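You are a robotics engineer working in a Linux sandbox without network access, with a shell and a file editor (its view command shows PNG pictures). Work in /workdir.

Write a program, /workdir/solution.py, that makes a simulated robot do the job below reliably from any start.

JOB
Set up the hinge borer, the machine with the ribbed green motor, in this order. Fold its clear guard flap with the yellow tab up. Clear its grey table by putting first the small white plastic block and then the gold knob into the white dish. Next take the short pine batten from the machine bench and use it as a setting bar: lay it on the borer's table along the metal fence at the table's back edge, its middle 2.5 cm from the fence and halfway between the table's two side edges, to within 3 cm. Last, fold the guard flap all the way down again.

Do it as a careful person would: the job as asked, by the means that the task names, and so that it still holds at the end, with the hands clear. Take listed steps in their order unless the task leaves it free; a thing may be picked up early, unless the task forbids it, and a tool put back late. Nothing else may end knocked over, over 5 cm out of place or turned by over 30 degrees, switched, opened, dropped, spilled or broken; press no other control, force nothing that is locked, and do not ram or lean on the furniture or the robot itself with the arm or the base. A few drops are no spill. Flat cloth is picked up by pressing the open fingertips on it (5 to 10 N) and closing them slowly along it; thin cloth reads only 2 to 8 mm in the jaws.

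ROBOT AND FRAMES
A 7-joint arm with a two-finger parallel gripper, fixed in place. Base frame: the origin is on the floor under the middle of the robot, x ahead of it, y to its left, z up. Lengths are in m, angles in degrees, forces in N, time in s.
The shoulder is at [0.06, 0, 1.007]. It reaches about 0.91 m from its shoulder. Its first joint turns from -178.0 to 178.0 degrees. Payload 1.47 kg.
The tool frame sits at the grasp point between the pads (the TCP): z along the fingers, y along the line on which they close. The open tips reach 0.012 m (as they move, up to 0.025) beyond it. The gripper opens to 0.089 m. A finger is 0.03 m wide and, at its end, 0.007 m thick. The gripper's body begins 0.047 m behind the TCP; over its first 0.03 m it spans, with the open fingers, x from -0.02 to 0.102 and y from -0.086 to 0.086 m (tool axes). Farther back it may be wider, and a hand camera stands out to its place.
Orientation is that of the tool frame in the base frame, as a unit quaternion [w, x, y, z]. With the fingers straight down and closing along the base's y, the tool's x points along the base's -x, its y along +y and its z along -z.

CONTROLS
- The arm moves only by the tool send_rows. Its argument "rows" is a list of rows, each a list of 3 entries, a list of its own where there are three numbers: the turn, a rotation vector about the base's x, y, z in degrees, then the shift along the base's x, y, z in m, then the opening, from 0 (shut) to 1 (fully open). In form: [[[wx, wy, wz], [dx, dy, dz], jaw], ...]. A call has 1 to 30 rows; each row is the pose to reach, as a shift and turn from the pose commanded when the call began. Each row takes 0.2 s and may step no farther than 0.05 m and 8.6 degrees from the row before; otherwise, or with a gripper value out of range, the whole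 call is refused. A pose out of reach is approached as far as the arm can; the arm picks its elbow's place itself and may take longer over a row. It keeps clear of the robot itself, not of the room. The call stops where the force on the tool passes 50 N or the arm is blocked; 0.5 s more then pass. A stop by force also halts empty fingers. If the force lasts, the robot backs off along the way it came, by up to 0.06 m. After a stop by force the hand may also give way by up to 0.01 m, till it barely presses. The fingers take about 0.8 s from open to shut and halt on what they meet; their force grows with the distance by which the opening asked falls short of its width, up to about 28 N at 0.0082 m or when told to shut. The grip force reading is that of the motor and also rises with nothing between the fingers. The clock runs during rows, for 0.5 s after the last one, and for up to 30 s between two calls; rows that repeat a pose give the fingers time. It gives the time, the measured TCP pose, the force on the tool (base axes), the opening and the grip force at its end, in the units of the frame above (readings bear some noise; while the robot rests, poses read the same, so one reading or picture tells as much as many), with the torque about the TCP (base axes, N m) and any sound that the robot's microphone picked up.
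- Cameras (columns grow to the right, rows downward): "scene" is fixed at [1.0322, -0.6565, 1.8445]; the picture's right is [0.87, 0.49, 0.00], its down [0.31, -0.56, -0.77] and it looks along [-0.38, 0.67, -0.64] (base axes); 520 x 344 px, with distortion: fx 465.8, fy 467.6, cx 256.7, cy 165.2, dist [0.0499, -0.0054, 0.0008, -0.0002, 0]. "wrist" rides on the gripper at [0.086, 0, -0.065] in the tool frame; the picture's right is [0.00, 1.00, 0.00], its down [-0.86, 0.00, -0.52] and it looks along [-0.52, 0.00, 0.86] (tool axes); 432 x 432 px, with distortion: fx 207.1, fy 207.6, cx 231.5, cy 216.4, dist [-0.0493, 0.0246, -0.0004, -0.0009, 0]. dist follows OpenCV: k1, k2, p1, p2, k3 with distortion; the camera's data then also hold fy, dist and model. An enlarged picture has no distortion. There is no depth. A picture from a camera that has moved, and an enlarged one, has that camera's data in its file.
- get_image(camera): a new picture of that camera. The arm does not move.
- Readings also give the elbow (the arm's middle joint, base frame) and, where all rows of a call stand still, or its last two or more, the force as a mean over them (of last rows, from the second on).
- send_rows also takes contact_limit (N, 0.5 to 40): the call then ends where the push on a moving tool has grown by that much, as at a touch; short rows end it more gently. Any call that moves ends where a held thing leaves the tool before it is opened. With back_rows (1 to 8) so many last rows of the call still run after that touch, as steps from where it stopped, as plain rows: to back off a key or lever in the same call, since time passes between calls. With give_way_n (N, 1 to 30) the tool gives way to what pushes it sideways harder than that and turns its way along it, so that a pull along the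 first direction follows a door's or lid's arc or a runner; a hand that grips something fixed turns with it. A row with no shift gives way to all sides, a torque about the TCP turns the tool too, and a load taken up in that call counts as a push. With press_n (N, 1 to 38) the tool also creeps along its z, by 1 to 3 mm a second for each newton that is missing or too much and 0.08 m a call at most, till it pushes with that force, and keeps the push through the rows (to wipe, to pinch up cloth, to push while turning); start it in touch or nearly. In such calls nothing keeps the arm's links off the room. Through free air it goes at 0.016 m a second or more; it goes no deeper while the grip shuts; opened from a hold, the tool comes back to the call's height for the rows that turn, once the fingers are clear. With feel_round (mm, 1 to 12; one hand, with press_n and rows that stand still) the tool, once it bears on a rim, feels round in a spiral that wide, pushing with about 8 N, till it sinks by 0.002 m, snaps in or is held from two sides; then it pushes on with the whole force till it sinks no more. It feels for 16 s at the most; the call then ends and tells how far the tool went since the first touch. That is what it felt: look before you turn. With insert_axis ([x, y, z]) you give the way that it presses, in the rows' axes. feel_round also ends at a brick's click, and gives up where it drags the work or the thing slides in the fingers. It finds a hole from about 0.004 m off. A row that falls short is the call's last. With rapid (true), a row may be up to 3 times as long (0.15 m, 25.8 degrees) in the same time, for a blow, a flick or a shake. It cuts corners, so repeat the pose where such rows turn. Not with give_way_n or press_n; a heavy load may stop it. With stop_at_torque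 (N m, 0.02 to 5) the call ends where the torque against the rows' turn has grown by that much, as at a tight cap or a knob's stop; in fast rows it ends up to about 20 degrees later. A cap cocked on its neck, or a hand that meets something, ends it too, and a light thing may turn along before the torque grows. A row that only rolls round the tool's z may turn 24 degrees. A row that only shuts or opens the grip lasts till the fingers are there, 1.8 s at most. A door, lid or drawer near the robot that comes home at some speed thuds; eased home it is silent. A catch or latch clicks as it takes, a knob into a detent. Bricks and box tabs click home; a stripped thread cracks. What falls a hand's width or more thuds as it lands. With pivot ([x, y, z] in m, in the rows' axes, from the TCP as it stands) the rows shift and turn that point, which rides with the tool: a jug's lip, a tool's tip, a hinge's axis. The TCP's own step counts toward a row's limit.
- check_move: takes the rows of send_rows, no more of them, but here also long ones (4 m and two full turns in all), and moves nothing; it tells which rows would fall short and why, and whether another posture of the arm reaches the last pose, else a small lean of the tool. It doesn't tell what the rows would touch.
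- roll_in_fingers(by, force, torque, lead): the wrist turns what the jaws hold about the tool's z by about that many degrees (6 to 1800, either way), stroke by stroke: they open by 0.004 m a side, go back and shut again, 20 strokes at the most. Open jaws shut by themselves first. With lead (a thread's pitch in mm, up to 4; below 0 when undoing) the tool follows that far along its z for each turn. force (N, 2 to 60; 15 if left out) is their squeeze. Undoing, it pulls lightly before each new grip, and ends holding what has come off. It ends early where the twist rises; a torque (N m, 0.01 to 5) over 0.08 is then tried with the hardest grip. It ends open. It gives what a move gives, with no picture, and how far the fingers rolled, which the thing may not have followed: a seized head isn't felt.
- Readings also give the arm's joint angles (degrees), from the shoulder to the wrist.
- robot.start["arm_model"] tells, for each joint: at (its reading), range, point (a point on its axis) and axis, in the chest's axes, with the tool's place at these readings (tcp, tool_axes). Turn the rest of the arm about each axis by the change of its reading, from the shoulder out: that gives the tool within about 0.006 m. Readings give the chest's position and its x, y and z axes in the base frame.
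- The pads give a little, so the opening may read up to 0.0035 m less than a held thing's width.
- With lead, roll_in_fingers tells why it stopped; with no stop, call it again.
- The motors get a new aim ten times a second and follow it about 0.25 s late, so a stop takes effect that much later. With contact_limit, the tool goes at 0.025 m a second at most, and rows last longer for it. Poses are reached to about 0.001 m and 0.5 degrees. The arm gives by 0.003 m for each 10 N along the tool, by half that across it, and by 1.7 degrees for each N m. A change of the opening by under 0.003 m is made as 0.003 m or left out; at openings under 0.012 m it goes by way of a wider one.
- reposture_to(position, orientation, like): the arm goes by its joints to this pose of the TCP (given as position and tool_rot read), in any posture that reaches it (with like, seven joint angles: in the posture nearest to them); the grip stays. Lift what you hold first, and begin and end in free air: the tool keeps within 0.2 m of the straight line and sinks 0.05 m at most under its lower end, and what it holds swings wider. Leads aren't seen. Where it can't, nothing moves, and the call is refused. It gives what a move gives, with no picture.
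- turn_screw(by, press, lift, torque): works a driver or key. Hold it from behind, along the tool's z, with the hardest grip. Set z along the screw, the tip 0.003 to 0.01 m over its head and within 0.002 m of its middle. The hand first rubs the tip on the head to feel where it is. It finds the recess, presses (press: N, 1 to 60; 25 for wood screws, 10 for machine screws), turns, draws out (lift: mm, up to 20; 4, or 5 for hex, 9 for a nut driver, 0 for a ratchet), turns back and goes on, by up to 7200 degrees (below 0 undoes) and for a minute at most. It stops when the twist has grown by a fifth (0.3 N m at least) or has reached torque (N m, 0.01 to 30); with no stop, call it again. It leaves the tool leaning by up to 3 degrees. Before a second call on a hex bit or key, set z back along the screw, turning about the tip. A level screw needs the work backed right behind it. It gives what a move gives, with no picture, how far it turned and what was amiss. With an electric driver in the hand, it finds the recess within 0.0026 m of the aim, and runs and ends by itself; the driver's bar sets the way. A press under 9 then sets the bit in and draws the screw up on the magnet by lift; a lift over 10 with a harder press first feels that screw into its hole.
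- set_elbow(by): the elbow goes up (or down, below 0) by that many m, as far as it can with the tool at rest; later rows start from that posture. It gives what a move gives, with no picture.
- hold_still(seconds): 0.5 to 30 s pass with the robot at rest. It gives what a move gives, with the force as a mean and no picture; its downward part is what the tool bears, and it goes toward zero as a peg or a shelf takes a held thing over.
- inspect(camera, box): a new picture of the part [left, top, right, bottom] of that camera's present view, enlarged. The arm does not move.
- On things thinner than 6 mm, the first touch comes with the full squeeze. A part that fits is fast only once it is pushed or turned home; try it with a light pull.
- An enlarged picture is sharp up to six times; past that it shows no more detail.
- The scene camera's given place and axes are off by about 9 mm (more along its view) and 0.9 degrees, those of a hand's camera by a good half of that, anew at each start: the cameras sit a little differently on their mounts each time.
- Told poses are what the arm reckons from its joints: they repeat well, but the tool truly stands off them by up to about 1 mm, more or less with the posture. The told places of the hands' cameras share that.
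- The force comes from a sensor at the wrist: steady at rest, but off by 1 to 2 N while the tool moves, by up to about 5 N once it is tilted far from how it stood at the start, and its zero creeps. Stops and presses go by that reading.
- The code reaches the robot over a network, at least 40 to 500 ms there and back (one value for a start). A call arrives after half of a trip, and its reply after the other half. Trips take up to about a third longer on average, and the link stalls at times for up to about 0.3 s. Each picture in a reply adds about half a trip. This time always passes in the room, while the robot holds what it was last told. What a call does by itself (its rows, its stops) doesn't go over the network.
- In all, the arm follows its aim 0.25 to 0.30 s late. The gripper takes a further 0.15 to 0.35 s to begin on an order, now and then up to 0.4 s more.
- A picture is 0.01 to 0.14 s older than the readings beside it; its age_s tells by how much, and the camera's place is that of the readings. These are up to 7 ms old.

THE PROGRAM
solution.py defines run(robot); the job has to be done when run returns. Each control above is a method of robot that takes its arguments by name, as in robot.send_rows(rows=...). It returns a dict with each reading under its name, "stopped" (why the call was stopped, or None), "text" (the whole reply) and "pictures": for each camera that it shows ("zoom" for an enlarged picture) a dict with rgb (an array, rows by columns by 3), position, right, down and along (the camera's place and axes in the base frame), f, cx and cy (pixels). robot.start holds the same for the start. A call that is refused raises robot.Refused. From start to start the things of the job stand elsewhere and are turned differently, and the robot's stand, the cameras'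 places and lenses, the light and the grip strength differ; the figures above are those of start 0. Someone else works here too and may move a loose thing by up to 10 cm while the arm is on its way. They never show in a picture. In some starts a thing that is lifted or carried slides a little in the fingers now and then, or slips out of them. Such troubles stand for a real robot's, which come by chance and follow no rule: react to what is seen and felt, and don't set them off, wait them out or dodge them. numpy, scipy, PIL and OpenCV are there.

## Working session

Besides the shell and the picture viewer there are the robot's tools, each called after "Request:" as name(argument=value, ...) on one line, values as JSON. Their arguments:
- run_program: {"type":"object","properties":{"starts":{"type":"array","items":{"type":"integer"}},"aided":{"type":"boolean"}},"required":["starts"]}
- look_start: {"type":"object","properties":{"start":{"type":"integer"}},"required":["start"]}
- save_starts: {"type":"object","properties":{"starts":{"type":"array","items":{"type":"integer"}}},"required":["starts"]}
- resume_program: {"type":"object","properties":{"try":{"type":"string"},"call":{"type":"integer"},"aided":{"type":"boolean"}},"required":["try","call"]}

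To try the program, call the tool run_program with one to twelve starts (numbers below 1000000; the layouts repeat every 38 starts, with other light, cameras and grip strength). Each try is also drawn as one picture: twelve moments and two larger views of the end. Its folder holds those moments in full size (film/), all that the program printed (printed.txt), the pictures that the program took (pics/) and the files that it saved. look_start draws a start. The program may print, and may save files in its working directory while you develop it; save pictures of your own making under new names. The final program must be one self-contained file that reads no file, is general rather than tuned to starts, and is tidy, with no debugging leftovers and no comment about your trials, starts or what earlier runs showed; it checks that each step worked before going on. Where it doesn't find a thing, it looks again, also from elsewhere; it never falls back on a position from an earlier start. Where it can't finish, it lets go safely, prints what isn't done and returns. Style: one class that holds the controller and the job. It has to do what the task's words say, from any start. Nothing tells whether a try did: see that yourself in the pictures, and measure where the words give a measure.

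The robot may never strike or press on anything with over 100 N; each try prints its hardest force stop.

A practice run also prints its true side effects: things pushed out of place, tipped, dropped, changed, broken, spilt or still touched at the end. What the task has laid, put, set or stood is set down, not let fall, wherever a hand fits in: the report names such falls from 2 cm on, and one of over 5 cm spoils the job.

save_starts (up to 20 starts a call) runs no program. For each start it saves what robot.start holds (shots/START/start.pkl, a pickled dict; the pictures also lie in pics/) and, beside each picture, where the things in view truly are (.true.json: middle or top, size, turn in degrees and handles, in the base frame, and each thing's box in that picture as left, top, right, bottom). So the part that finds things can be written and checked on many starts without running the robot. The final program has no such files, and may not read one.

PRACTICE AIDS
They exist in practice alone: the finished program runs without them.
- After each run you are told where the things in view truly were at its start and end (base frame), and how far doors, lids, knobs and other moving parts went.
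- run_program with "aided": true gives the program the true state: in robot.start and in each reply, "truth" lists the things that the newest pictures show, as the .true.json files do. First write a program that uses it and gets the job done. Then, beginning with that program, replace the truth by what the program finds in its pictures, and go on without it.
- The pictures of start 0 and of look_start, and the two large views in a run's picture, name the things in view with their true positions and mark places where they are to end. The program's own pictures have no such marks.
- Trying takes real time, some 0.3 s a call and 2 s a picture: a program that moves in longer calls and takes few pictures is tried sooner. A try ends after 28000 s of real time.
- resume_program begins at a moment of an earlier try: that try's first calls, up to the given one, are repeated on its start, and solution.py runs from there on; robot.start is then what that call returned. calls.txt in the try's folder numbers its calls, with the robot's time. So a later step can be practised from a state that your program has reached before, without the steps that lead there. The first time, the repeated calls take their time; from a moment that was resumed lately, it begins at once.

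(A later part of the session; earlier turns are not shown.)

```bash
cd /workdir; ls; ls src dev runs; wc -l src/*; cat dev/mk.sh; cat src/a_head.py
```

```text
dev
pics
runs
shots
solution.py
src
start0
dev:
aid.py
ba1.py
base.py
cam.py
dbg.py
e1.py
e14.npy
e2.py
e3.py
e4.py
e5.py
edit.py
fake.py
fit1.py
gaps.py
kin.py
kin0.py
m0.png
m12.png
m24.png
m36.png
mk.sh
mont.py
ov.py
ov2.py
ovl.py
sheet.py
show.py
t.png
t.py

runs:
003_start1
004_start26
005_start14
006_start15
007_start15
008_start16
009_start36
010_start14
011_start10
011_start13
011_start22
011_start29
011_start4
011_start5
011_start8
011_start9

src:
a_head.py
c_motion.py
d_view.py
e_job.py
  207 src/a_head.py
  296 src/c_motion.py
   27 src/d_view.py
  472 src/e_job.py
 1002 total
cd /workdir; (cat src/a_head.py; echo; echo; cat src/c_motion.py; echo; cat src/d_view.py; echo; cat src/e_job.py dev/dbg.py dev/aid.py) > solution.py
"""Set up the hinge borer: guard up, clear the table, lay the setting bar, guard down.

All planning is done in the borer's frame: x points from the operator to the fence, y runs
along the fence to the left, z is the height over the floor, and the spindle stands at y = 0.
Where that frame lies, and where the loose things are, is found in the pictures.
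"""
from itertools import product

import cv2
import numpy as np
from scipy.ndimage import map_coordinates
from scipy.optimize import least_squares
from scipy.spatial.transform import Rotation

# ---- The workshop, as boxes (x0, x1, y0, y1, z0, z1) in the borer's frame ----
BENCH_Z, TABLE_Z, FENCE_X = 0.88, 0.94, 0.100
FIXTURES = {
    "bench": (-0.258, 0.47, -2.0, 0.423, 0.70, BENCH_Z),
    "table": (-0.177, FENCE_X, -0.29, 0.29, 0.925, TABLE_Z),
    "foot": (-0.165, 0.36, -0.28, 0.28, 0.88, 0.925),
    "fence": (FENCE_X, 0.128, -0.29, 0.29, 0.925, 0.965),
    "stop": (0.046, FENCE_X, 0.200, 0.225, 0.94, 0.965),
    "head": (0.018, 0.20, -0.069, 0.069, 1.093, 1.18),
    "cutter": (0.0605, 0.0955, -0.0175, 0.0175, 1.018, 1.035),
    "shank": (0.072, 0.084, -0.006, 0.006, 1.035, 1.065),
    "chuck": (0.0605, 0.0955, -0.0175, 0.0175, 1.065, 1.095),
    "motor": (0.020, 0.14, -0.06, 0.06, 1.18, 1.40),
    "columns": (0.20, 0.32, -0.15, 0.15, 0.925, 1.52),
    "hood": (0.135, 0.26, 0.01, 0.17, 0.925, 1.035),
    "switch box": (0.143, 0.23, -0.277, -0.163, 0.925, 1.082),
    "switch": (0.115, 0.143, -0.22, -0.19, 0.99, 1.02),
    "feed lever": (-0.06, 0.28, -0.19, -0.12, 1.42, 1.65),
    "black case": (-0.225, -0.10, 0.31, 0.39, 0.88, 0.985),
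    "drill foot": (-0.09, 0.30, -0.75, -0.51, 0.88, 0.916),
    "drill table": (-0.057, 0.16, -0.81, -0.46, 1.028, 1.05),
    "drill fence": (0.045, 0.125, -0.81, -0.46, 1.05, 1.09),
    "drill quill": (0.0, 0.32, -0.68, -0.58, 1.05, 1.32),
    "drill guard": (-0.10, 0.02, -0.70, -0.56, 1.23, 1.29),
    "drill head": (-0.05, 0.45, -0.73, -0.54, 1.31, 1.60),
    "wall": (0.46, 0.60, -2.0, 1.0, 0.0, 2.5),
    "side wall": (-1.5, 0.60, 0.50, 0.70, 0.0, 2.5),
}
HINGE = np.array([0.012, 0.0, 1.105])       # the guard turns about y through this point
GUARD_UP = 100.0
GUARD_PARTS = {"guard": (0.010, 0.014, -0.06, 0.06, 1.047, 1.105),      # as it hangs down
               "tab": (-0.009, 0.031, -0.025, 0.025, 1.047, 1.055)}
TAB_GRIP = np.array([-0.002, 0.0, 1.051])
SIZES = {"block": (0.020, 0.042, 0.020), "knob": (0.026, 0.026, 0.025),
         "dish": (0.110, 0.110, 0.024), "batten": (0.290, 0.034, 0.028)}
DISH_FLOOR = BENCH_Z + 0.008
TOPS = ("table", "bench")
LEAST_GAP = 0.002
RELEASE = 0.012
BATTEN_GOAL = np.array([FENCE_X - 0.025, 0.0])

# ---- The robot ----
FULL_OPEN = 0.089
CAMERA_PLACE = np.array([0.086, 0.0, -0.065])
SIGHT = 19.0                                # the middle of the hand camera's free view, off the fingers' line
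# Spheres (link, x, y, z, radius) round the arm as it stands straight up, in the chest's axes.
ARM_SPHERES = np.array([
    (1, 0.06, 0.075, 0.0, 0.055), (1, 0.06, 0.07, 0.09, 0.055), (1, 0.06, 0.0, 0.12, 0.05),
    (1, 0.06, 0.0, 0.19, 0.05), (2, 0.1125, 0.01, 0.293, 0.055), (3, 0.1125, -0.07, 0.293, 0.052),
    (3, 0.075, -0.07, 0.345, 0.05), (3, 0.04, -0.06, 0.39, 0.05), (3, 0.035, 0.0, 0.40, 0.048),
    (3, 0.035, 0.0, 0.45, 0.045), (4, 0.035, -0.005, 0.495, 0.045), (4, 0.035, -0.055, 0.54, 0.04),
    (4, 0.035, -0.065, 0.59, 0.04), (4, 0.035, -0.06, 0.6355, 0.045), (5, 0.035, 0.0, 0.6355, 0.047),
    (5, 0.0, 0.0, 0.635, 0.047), (5, -0.041, 0.0, 0.625, 0.047), (5, -0.015, 0.0, 0.675, 0.042),
    (5, -0.041, 0.0, 0.68, 0.04)])
# Spheres (x, y, z, radius) round the arm's column and the camera mast, in the chest's axes.
COLUMN_SPHERES = np.array([(0.06, 0.0, z, 0.068) for z in (0.0, -0.07, -0.14, -0.21)])
MAST_SPHERES = np.array([(-0.10, 0.18, z, 0.05) for z in np.arange(-0.25, 0.42, 0.05)]
                        + [(-0.08, 0.17, 0.47, 0.11)])
# The hand's rigid parts in the tool frame: centre, half size, turn about y.
HAND_PARTS = [((0.0, 0.0, -0.0585), (0.024, 0.051, 0.0115), 0), ((0.0, 0.0, -0.0925), (0.031, 0.051, 0.0225), 0),
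              ((0.0, 0.0, -0.1325), (0.037, 0.047, 0.0175), 0),
              ((0.0, -0.008, -0.165), (0.037, 0.045, 0.015), 0), ((-0.044, 0.0, -0.098), (0.011, 0.018, 0.018), 0),
              ((0.091, 0.0, -0.083), (0.012, 0.012, 0.012), -31), ((0.058, 0.0, -0.106), (0.027, 0.005, 0.005), -33)]
AHEAD, LEFT, UP = np.eye(3)


def turn(axis, degrees):
    """Rotation matrix about the axis 'x', 'y' or 'z'."""
    return Rotation.from_euler(axis, degrees, degrees=True).as_matrix()


def aim(heading, pitch, roll=0.0):
    """Tool axes: fingers `pitch` off straight down towards `heading`; camera ahead at roll 0."""
    return turn("z", heading) @ turn("y", -pitch) @ np.diag([1.0, -1.0, -1.0]) @ turn("z", roll)


def unit(vectors):
    return vectors / (np.linalg.norm(vectors, axis=-1, keepdims=True) + 1e-12)


def box(bounds):
    """Centre, axes and half size of an upright box."""
    low, high = np.array(bounds[::2]), np.array(bounds[1::2])
    return (low + high) / 2, np.eye(3), (high - low) / 2


def stack(boxes):
    return tuple(np.array(part, float) for part in zip(*boxes))


def point_gaps(points, boxes):
    """Distances from points (..., 3) to each of the stacked boxes: (..., boxes)."""
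    centres, axes, halves = boxes
    local = points.reshape(-1, 3) @ axes.transpose(1, 0, 2).reshape(3, -1)
    local = local.reshape(points.shape[:-1] + centres.shape) - np.einsum("bi,bij->bj", centres, axes)
    return np.linalg.norm(np.maximum(np.abs(local) - halves, 0.0), axis=-1)


def box_gaps(a, b):
    """Widest separating gap between the boxes of two stacks, pair by pair; below 0 they overlap."""
    (centre_a, axes_a, half_a), (centre_b, axes_b, half_b) = a, b
    r = axes_a.transpose(0, 2, 1) @ axes_b
    t = np.einsum("ki,kij->kj", centre_b - centre_a, axes_a)
    s, n1, n2 = np.abs(r), [1, 2, 0], [2, 0, 1]
    face_a = np.abs(t) - half_a - np.einsum("kij,kj->ki", s, half_b)
    face_b = np.abs(np.einsum("ki,kij->kj", t, r)) - half_b - np.einsum("ki,kij->kj", half_a, s)
    edge = (np.abs(t[:, n2, None] * r[:, n1] - t[:, n1, None] * r[:, n2])
            - half_a[:, n1, None] * s[:, n2] - half_a[:, n2, None] * s[:, n1]
            - half_b[:, None, n1] * s[:, :, n2] - half_b[:, None, n2] * s[:, :, n1])
    edge = np.where(s < 0.999, edge / np.sqrt(np.maximum(1 - r * r, 1e-3)), -1.0)
    return np.maximum(np.maximum(face_a.max(1), face_b.max(1)), edge.max((1, 2)))


def sample_path(path, step=0.01, degrees=5.0):
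    """Positions and axes along straight legs through the poses of a path, both ends included."""
    places, axes = [np.asarray(path[0][0], float)[None]], [path[0][1][None]]
    for (p0, r0), (p1, r1) in zip(path, path[1:]):
        swing = Rotation.from_matrix(r1 @ r0.T).as_rotvec()
        count = np.ceil(max(np.linalg.norm(np.subtract(p1, p0)) / step, np.degrees(np.linalg.norm(swing)) / degrees, 1))
        share = np.arange(1, count + 1)[:, None] / count
        places.append(p0 + share * np.subtract(p1, p0))
        axes.append(Rotation.from_rotvec(share * swing).as_matrix() @ r0)
    return np.concatenate(places), np.concatenate(axes)


def corners(shape):
    centre, axes, half = shape
    return centre + (np.array(list(product((-1, 1), repeat=3))) * half) @ axes.T


def moved(pose, shift):
    return pose[0] + shift, pose[1]


def heading_of(axes):
    return np.degrees(np.arctan2(axes[1, 0], axes[0, 0]))


def heading_to(start, goal):
    return np.degrees(np.arctan2(goal[1] - start[1], goal[0] - start[0]))


def is_hidden(eye, points, boxes):
    """Which of the points have one of the stacked boxes between them and the eye."""
    centres, axes, halves = boxes
    start = np.einsum("bi,bij->bj", eye - centres, axes)
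    rays = ((points - eye) @ axes.transpose(1, 0, 2).reshape(3, -1)).reshape(len(points), -1, 3)
    pace = 1 / np.where(np.abs(rays) < 1e-9, 1e-9, rays)
    enter, leave = (-start * pace - halves * np.abs(pace)).max(2), (-start * pace + halves * np.abs(pace)).min(2)
    return ((enter < leave) & (enter > 0) & (enter < 1)).any(1)


def wrap(degrees, period=360):
    return (degrees + period / 2) % period - period / 2


def tightness(gap):
    """The cost of passing an obstacle by this gap."""
    return 3.0 * (1 - min(gap, 0.015) / 0.015) ** 2


def top_at(point, margin=0.0):
    """The height of the top under a point, or None within `margin` of an edge or off the bench."""
    for name in TOPS:
        x0, x1, y0, y1, _, z = FIXTURES[name]
        inside = min(point[0] - x0, point[1] - y0, y1 - point[1])
        if inside > 0 and point[0] < x1:
            return z if inside >= margin else None
    return None


def tip_reach(width):
    """How far the fingertips stand beyond the TCP at this opening."""
    return np.sqrt(0.055 ** 2 - (width / 2 - 0.008) ** 2) - 0.0295


def hand_boxes(width):
    """The hand at this opening, as boxes in the tool frame."""
    boxes = [(centre, turn("y", angle), half) for centre, half, angle in HAND_PARTS]
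    tip, y = tip_reach(width), width / 2
    knuckle = np.array([np.interp(width, (0, 0.049, 0.089), values)
                        for values in ((0.046, 0.067, 0.080), (-0.040, -0.050, -0.068))])
    link = knuckle - (y + 0.011, tip - 0.043)
    middle = knuckle - link / 2
    for side in (1, -1):
        boxes += [((0, side * (y + 0.0035), tip - 0.02), np.eye(3), (0.015, 0.0035, 0.02)),
                  ((0, side * (y + 0.010), tip - 0.022), np.eye(3), (0.009, 0.004, 0.016)),
                  ((0, side * (y + 0.010), tip - 0.046), np.eye(3), (0.015, 0.009, 0.009)),
                  ((0, side * middle[0], middle[1]), turn("x", side * np.degrees(np.arctan2(link[1], link[0]))),
                   (0.009, np.linalg.norm(link) / 2 + 0.004, 0.007))]
    return boxes
```

```bash
cd /workdir; cat src/c_motion.py src/d_view.py
```

```text
class BorerSetup:
    """The controller and the job."""

    def __init__(self, robot):
        self.robot = robot
        self.reading = robot.start
        self.random = np.random.default_rng(0)
        self.origin, self.axes = np.zeros(3), np.eye(3)     # the borer's frame in the base frame
        self.width = FULL_OPEN                              # the opening last asked for
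        self.guard = 0.0                                    # the guard's angle
        self.things = {}                                    # name: (centre, axes) as last seen
        self.last_seen = {}                                 # name: where to look for it first
        self.held = None                                    # (name, centre, axes) in the tool frame
        self.mount = np.zeros(6)                            # the hand camera's mounting error
        self.margin = 0.0                                   # how far the borer's frame may be off
        self.read_arm_model()

    # ---------------------------------------------------------------- the arm's kinematics

    def read_arm_model(self):
        """Turn the told arm back to its zero posture."""
        model = self.robot.start["arm_model"]
        self.chest = np.array(self.robot.start["chest position"])
        self.limits = np.array(model["range"])
        rotation, shift = np.eye(3), np.zeros(3)
        self.joints = []
        for angle, point, axis in zip(model["at"], model["point"], model["axis"]):
            point, axis = rotation @ point + shift, unit(rotation @ axis)
            self.joints.append((point, axis, np.cross(np.eye(3), axis)))
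            back = Rotation.from_rotvec(-angle * axis, degrees=True).as_matrix()
            rotation, shift = back @ rotation, back @ (shift - point) + point
        self.zero_tool = (rotation @ model["tcp"] + shift,
                          Rotation.from_matrix(rotation @ np.transpose(model["tool_axes"])).as_matrix())

    def chain(self, postures):
        """Link frames, TCP poses and Jacobians of a batch of postures, in the borer's frame."""
        angles = np.radians(postures)[:, :, None, None]
        rotation = np.broadcast_to(self.axes.T, (len(postures), 3, 3))
        shift = np.broadcast_to((self.chest - self.origin) @ self.axes, (len(postures), 3))
        links, pivots, spins = [], [], []
        for k, (point, axis, skew) in enumerate(self.joints):
            pivots.append(rotation @ point + shift)
            spins.append(rotation @ axis)
            rotation = rotation @ (np.eye(3) + np.sin(angles[:, k]) * skew + (1 - np.cos(angles[:, k])) * (skew @ skew))
            shift = pivots[-1] - rotation @ point
            links.append((rotation, shift))
        places = rotation @ self.zero_tool[0] + shift
        spins = np.stack(spins, 1)
        jacobians = np.concatenate([np.cross(spins, places[:, None] - np.stack(pivots, 1)), spins], 2)
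        return links, places, rotation @ self.zero_tool[1], jacobians.transpose(0, 2, 1)

    def reach(self, postures, place, axes, rounds):
        """Move each posture to a tool pose by the least joint motion; also give the miss."""
        for done in range(rounds + 1):
            _, places, tools, jacobians = self.chain(postures)
            error = np.hstack([place - places, Rotation.from_matrix(axes @ tools.transpose(0, 2, 1)).as_rotvec()])
            if done == rounds:
                return postures, np.linalg.norm(error * (1, 1, 1, 0.2, 0.2, 0.2), axis=1)
            square = jacobians @ jacobians.transpose(0, 2, 1) + 2e-5 * np.eye(6)
            step = np.einsum("nij,ni->nj", jacobians, np.linalg.solve(square, error[..., None])[..., 0])
            step *= np.minimum(1.0, 0.5 / (np.abs(step).max(1, keepdims=True) + 1e-9))
            postures = postures + np.degrees(step)

    def follow(self, postures, path):
        """The postures that rows along a path lead to, and how much room the arm has on the way.

        The room is below 0 where the arm cannot go that way.
        """
        trail, alive = [], np.arange(len(postures))
        postures, room = postures.copy(), np.full(len(postures), 1.0)
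        for place, axes in zip(*sample_path(path, 0.025, 8.0)):
            if len(alive):
                moved, miss = self.reach(postures[alive], place, axes, 2)
                sound = (miss < 0.001) & (np.abs(moved - postures[alive]).max(1) < 25)
                room[alive] = np.minimum(room[alive], np.where(sound, self.arm_room(moved), -1.0))
                postures[alive] = moved
                alive = alive[room[alive] > 0]
            trail.append(postures.copy())
        return np.array(trail), room

    def plan_posture(self, path):
        """The best posture to begin a path in, with its cost; None if no posture gets through."""
        place, axes = path[0]
        local = self.origin + self.axes @ place - self.chest
        seeds = self.random.uniform((-80, -60, -100, 50, -170, -40, -170), (80, 50, 100, 150, 170, 140, 170), (90, 7))
        seeds[:, 0] += np.degrees(np.arctan2(local[1], local[0]))
        seeds[:15] = self.posture + self.random.normal(0, 15, (15, 7))
        seeds[0] = self.posture
        postures, miss = self.reach(seeds, place, axes, 22)
        postures = (postures[miss < 0.001] + 180) % 360 - 180
        if not len(postures):
            return None
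        trail, room = self.follow(postures, path)
        cost = (2.0 * (1 - np.minimum(room, 0.03) / 0.03) ** 2 + np.abs(postures - self.posture).sum(1) / 600
                + np.abs(trail[:, :, 2]).max(0) / 300 + np.abs(np.diff(trail, axis=0)).sum((0, 2)) / 1000)
        best = np.argmin(np.where(room > 0, cost, np.inf))
        return (postures[best], cost[best]) if room[best] > 0 else None

    # ---------------------------------------------------------------- clearances

    def obstacles(self, without=()):
        """Everything known to stand about, as named boxes."""
        boxes = {name: box(bounds + self.margin * np.array((-1, 1, -1, 1, 0, 0))) for name, bounds in FIXTURES.items()}
        swing = turn("y", self.guard)
        for name, bounds in GUARD_PARTS.items():
            centre, _, half = box(bounds)
            boxes[name] = (HINGE + swing @ (centre - HINGE), swing, half + self.margin)
        for name, (centre, axes) in self.things.items():
            if name == "dish":
                for k in range(12):
                    spoke = turn("z", 30 * k)
                    boxes[f"dish {k}"] = (centre + spoke @ (0.044, 0, 0.002), spoke @ turn("y", -40), (0.016, 0.014, 0.002))
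            else:
                boxes[name] = (centre, axes, np.array(SIZES[name]) * ((0.43, 0.43, 0.5) if name == "knob" else 0.5))
        return {name: shape for name, shape in boxes.items() if name.rstrip("0123456789 ") not in without}

    def hand_room(self, places, axes, width, load=None, close=(), without=()):
        """The least gap (0.03 at most) that the hand and its load keep, pose by pose.

        The hand is meant to come near the obstacles in `close`: gaps to them count tenfold.
        """
        parts = hand_boxes(width)
        if load:
            parts.append((load[1], load[2], np.array(SIZES[load[0]]) / 2))
            without = (*without, load[0])
        named = self.obstacles(without)
        world, (centres, turns, halves) = stack(named.values()), stack(parts)
        weights = np.array([10.0 if name.rstrip("0123456789 ") in close else 1.0 for name in named])
        world[2][weights > 1, :2] += 0.003
        centres = places[:, None] + np.einsum("nij,pj->npi", axes, centres)
        pose, part, other = np.nonzero(point_gaps(centres, world) < np.linalg.norm(halves, axis=1)[:, None] + 0.03)
        room = np.full(len(places), 0.03)
        if len(pose):
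            gaps = box_gaps((centres[pose, part], axes[pose] @ turns[part], halves[part]),
                            tuple(item[other] for item in world))
            np.minimum.at(room, pose, gaps * weights[other])
        return room

    def path_room(self, path, width, **options):
        return self.hand_room(*sample_path(path, 0.008, 4.0), width, **options).min()

    def arm_room(self, postures):
        """How far each posture keeps from the room, from the robot itself and from its limits."""
        links, places, tools, _ = self.chain(postures)
        spheres = np.stack([links[int(s[0])][0] @ s[1:4] + links[int(s[0])][1] for s in ARM_SPHERES]
                           + [places + tools @ p for p in ((0, 0, -0.1), (0.09, 0, -0.08), (0, 0, -0.02))], 1)
        radii = np.append(ARM_SPHERES[:, 4], (0.06, 0.025, 0.06))

        def apart(group, centres, sizes):
            span = np.linalg.norm(spheres[:, group, None] - centres, axis=-1)
            return (span - radii[group, None] - sizes).min((1, 2))

        def fixed(table):
            return (self.chest + table[:, :3] - self.origin) @ self.axes, table[:, 3]

        world = stack(self.obstacles(self.things).values())
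        rooms = [(point_gaps(spheres[:, 4:19], world).min(2) - radii[4:19]).min(1) - 0.012,
                 apart(slice(0, 22), *fixed(MAST_SPHERES)) - 0.01,
                 apart(slice(10, 22), *fixed(COLUMN_SPHERES)) - 0.01,
                 apart(slice(11, 22), spheres[:, None, :4], radii[:4]) - 0.005,
                 apart(slice(19, 22), spheres[:, None, 4:13], radii[4:13]) - 0.005,
                 (np.minimum(postures - self.limits[:, 0], self.limits[:, 1] - postures).min(1) - 6) * 0.0012,
                 np.minimum(postures[:, 3] - 33, 166 - postures[:, 3]) * 0.002]
        return np.min(rooms, axis=0)

    # ---------------------------------------------------------------- moving

    @property
    def posture(self):
        return np.array(self.reading["joint angles"], float)

    @property
    def shoulder(self):
        return (self.chest + self.joints[0][0] - self.origin) @ self.axes

    @property
    def pose(self):
        w, x, y, z = self.reading["tool_rot"]
        return ((np.array(self.reading["position"]) - self.origin) @ self.axes,
                self.axes.T @ Rotation.from_quat((x, y, z, w)).as_matrix())

    def glide(self, path, step=0.03, **options):
        """Run rows through the poses of a path; tell whether the tool got to its end."""
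        places, axes = sample_path([self.pose, *path], step, min(7.0, 2 + 250 * step))
        for first in range(1, len(places), 30):
            place, tool = self.pose
            shifts = (places[first:first + 30] - place) @ self.axes.T
            swings = Rotation.from_matrix(axes[first:first + 30] @ tool.T).as_rotvec(degrees=True) @ self.axes.T
            jaw = min(1.0, self.width / FULL_OPEN)
            self.reading = self.robot.send_rows(
                rows=[[swing.tolist(), shift.tolist(), jaw] for swing, shift in zip(swings, shifts)], **options)
            if self.reading["stopped"] or np.linalg.norm(self.pose[0] - places[first:first + 30][-1]) > 0.01:
                return False
        return True

    def set_jaws(self, width):
        """Open or shut the fingers where they stand; give the opening that they come to."""
        self.width = width
        self.reading = self.robot.send_rows(rows=[[[0, 0, 0], [0, 0, 0], min(1.0, width / FULL_OPEN)]] * 3)
        return self.reading["opening"]

    @staticmethod
    def may_carry(places):
        """A load stays low and over the bench."""
        return places[:, 0].min() > FIXTURES["bench"][0] and places[:, 2].max() < 1.2

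    def swing_is_free(self, start, goal, hand_need, arm_need):
        """Whether the straight way in joint space between two postures is clear."""
        postures = np.linspace(start, goal, int(np.abs(goal - start).max() / 3) + 2)
        if self.arm_room(postures).min() < arm_need:
            return False
        _, places, axes, _ = self.chain(postures)
        if self.held and not self.may_carry(places):
            return False
        return self.path_room(list(zip(places, axes)), self.reading["opening"], load=self.held) >= hand_need

    def find_route(self, goal):
        """Postures that lead from the present one to the goal: two trees grown until they meet."""
        ends = np.array([self.posture, goal])
        _, places, axes, _ = self.chain(ends)
        needs = (min(0.022, self.hand_room(places, axes, self.reading["opening"], self.held).min() - 0.003),
                 min(0.012, self.arm_room(ends).min() - 0.006))
        route = list(ends) if self.swing_is_free(*ends, *needs) else None
        trees = [[[ends[0]]], [[ends[1]]]]
        for attempt in range(1500):
            if route:
                break
            grown, other = trees[attempt % 2], trees[1 - attempt % 2]
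            target = ends[0] + self.random.random() * (ends[1] - ends[0]) + self.random.normal(0, 20 + attempt / 20, 7)
            branch = min(grown, key=lambda way: np.linalg.norm(way[-1] - target))
            node = branch[-1] + (target - branch[-1]) * min(1.0, 30 / np.abs(target - branch[-1]).max())
            if self.swing_is_free(branch[-1], node, *needs):
                grown.append(branch + [node])
                facing = min(other, key=lambda way: np.linalg.norm(way[-1] - node))
                if self.swing_is_free(node, facing[-1], *needs):
                    route = (grown[-1] + facing[::-1])[::1 if attempt % 2 == 0 else -1]
        if not route:
            return None
        short, at = [route[0]], 0
        while at < len(route) - 1:
            at = next(k for k in range(len(route) - 1, at, -1)
                      if k == at + 1 or self.swing_is_free(route[at], route[k], *needs))
            short.append(route[at])
        return short

    def travel(self, goal):
        """Go to a posture by the joints, in short steps that keep to the checked route."""
        for _ in range(3):
            route = self.find_route(goal)
            if route is None:
                return False
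            steps = np.vstack([np.linspace(a, b, int(np.abs((b - a) * (1, 1, 1, 1, 1, 1, 0.5)).max() / 45) + 2)[1:]
                               for a, b in zip(route, route[1:])])
            _, places, axes, _ = self.chain(steps)
            for posture, place, tool in zip(steps, places, axes):
                x, y, z, w = Rotation.from_matrix(self.axes @ tool).as_quat().tolist()
                try:
                    self.reading = self.robot.reposture_to(position=(self.origin + self.axes @ place).tolist(),
                                                           orientation=[w, x, y, z], like=posture.tolist())
                except self.robot.Refused:
                    return False
                if self.reading["stopped"] or np.abs(self.posture - posture).max() > 8:
                    break
            else:
                return True
        return False

    def choose(self, options):
        """The cheapest option that the arm can follow, as (path, posture, extra).

        Options are (cost, make); make() gives (more cost, path, extra), or None if it is blocked.
        """
        best, found = None, 0
        for cost, make in sorted(options, key=lambda option: option[0]):
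            if found >= 6 or (best and cost + 0.4 > best[0]):
                break
            made = make()
            plan = made and self.plan_posture(made[1])
            if plan:
                found += 1
                if not best or cost + made[0] + plan[1] < best[0]:
                    best = (cost + made[0] + plan[1], made[1], plan[0], made[2])
        return best and best[1:]

    def can_glide(self, path, need=0.008):
        """Whether rows lead from here along a path with the arm well clear."""
        return self.follow(self.posture[None], [self.pose, *path])[1][0] > need

    def go_to_start(self, path, posture):
        """Bring the tool to a path's first pose, in a posture from which it can follow the path."""
        room = self.path_room([self.pose, path[0]], self.reading["opening"], load=self.held)
        ends = self.hand_room(*stack([self.pose, path[0]]), self.reading["opening"], self.held).min()
        if room >= min(0.02, ends - 0.002) and self.can_glide(path, 0.02):
            return self.glide(path[:1])
        return self.travel(posture)

    # ---------------------------------------------------------------- going to look

    def view_pose(self, target, heading, slope, roll, distance):
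        """The pose from which the hand camera looks at a target, `slope` degrees off straight down."""
        axes = aim(heading, slope + SIGHT * (-1 if roll else 1), roll)
        sight = axes @ turn("y", -SIGHT)[:, 2]
        return target - distance * sight - axes @ CAMERA_PLACE, axes

    def go_to_view(self, target, distance, slope=25, side=0, rolls=(0, 180)):
        """Bring the hand camera to where it has a clear sight of a target."""
        facing = heading_to(self.shoulder, target) / 2 + side
        ring = target + np.array([0.03 * turn("z", angle)[:, 0] for angle in range(0, 360, 60)])
        solids = stack(self.obstacles((*SIZES, "guard", "bench", "table", "foot")).values())

        def make(pose):
            if self.path_room([pose], self.width, load=self.held) < 0.025:
                return None
            if self.held and not self.may_carry(pose[0][None]):
                return None
            return 3.0 * is_hidden(pose[0] + pose[1] @ CAMERA_PLACE, ring, solids).mean(), [pose], None

        if not self.held and self.width < FULL_OPEN:
            self.set_jaws(FULL_OPEN)
        plan = self.choose((abs(swing) / 50 + abs(tilt) / 25 + (stretch - 1) * 2,
                            lambda pose=self.view_pose(target, facing + swing, slope + tilt, roll, distance * stretch): make(pose))
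                           for swing, tilt, roll, stretch in product((0, -25, 25, -50, 50), (0, -15, 15, 30), rolls, (1, 1.25)))
        return bool(plan) and self.go_to_start(*plan[:2])
```

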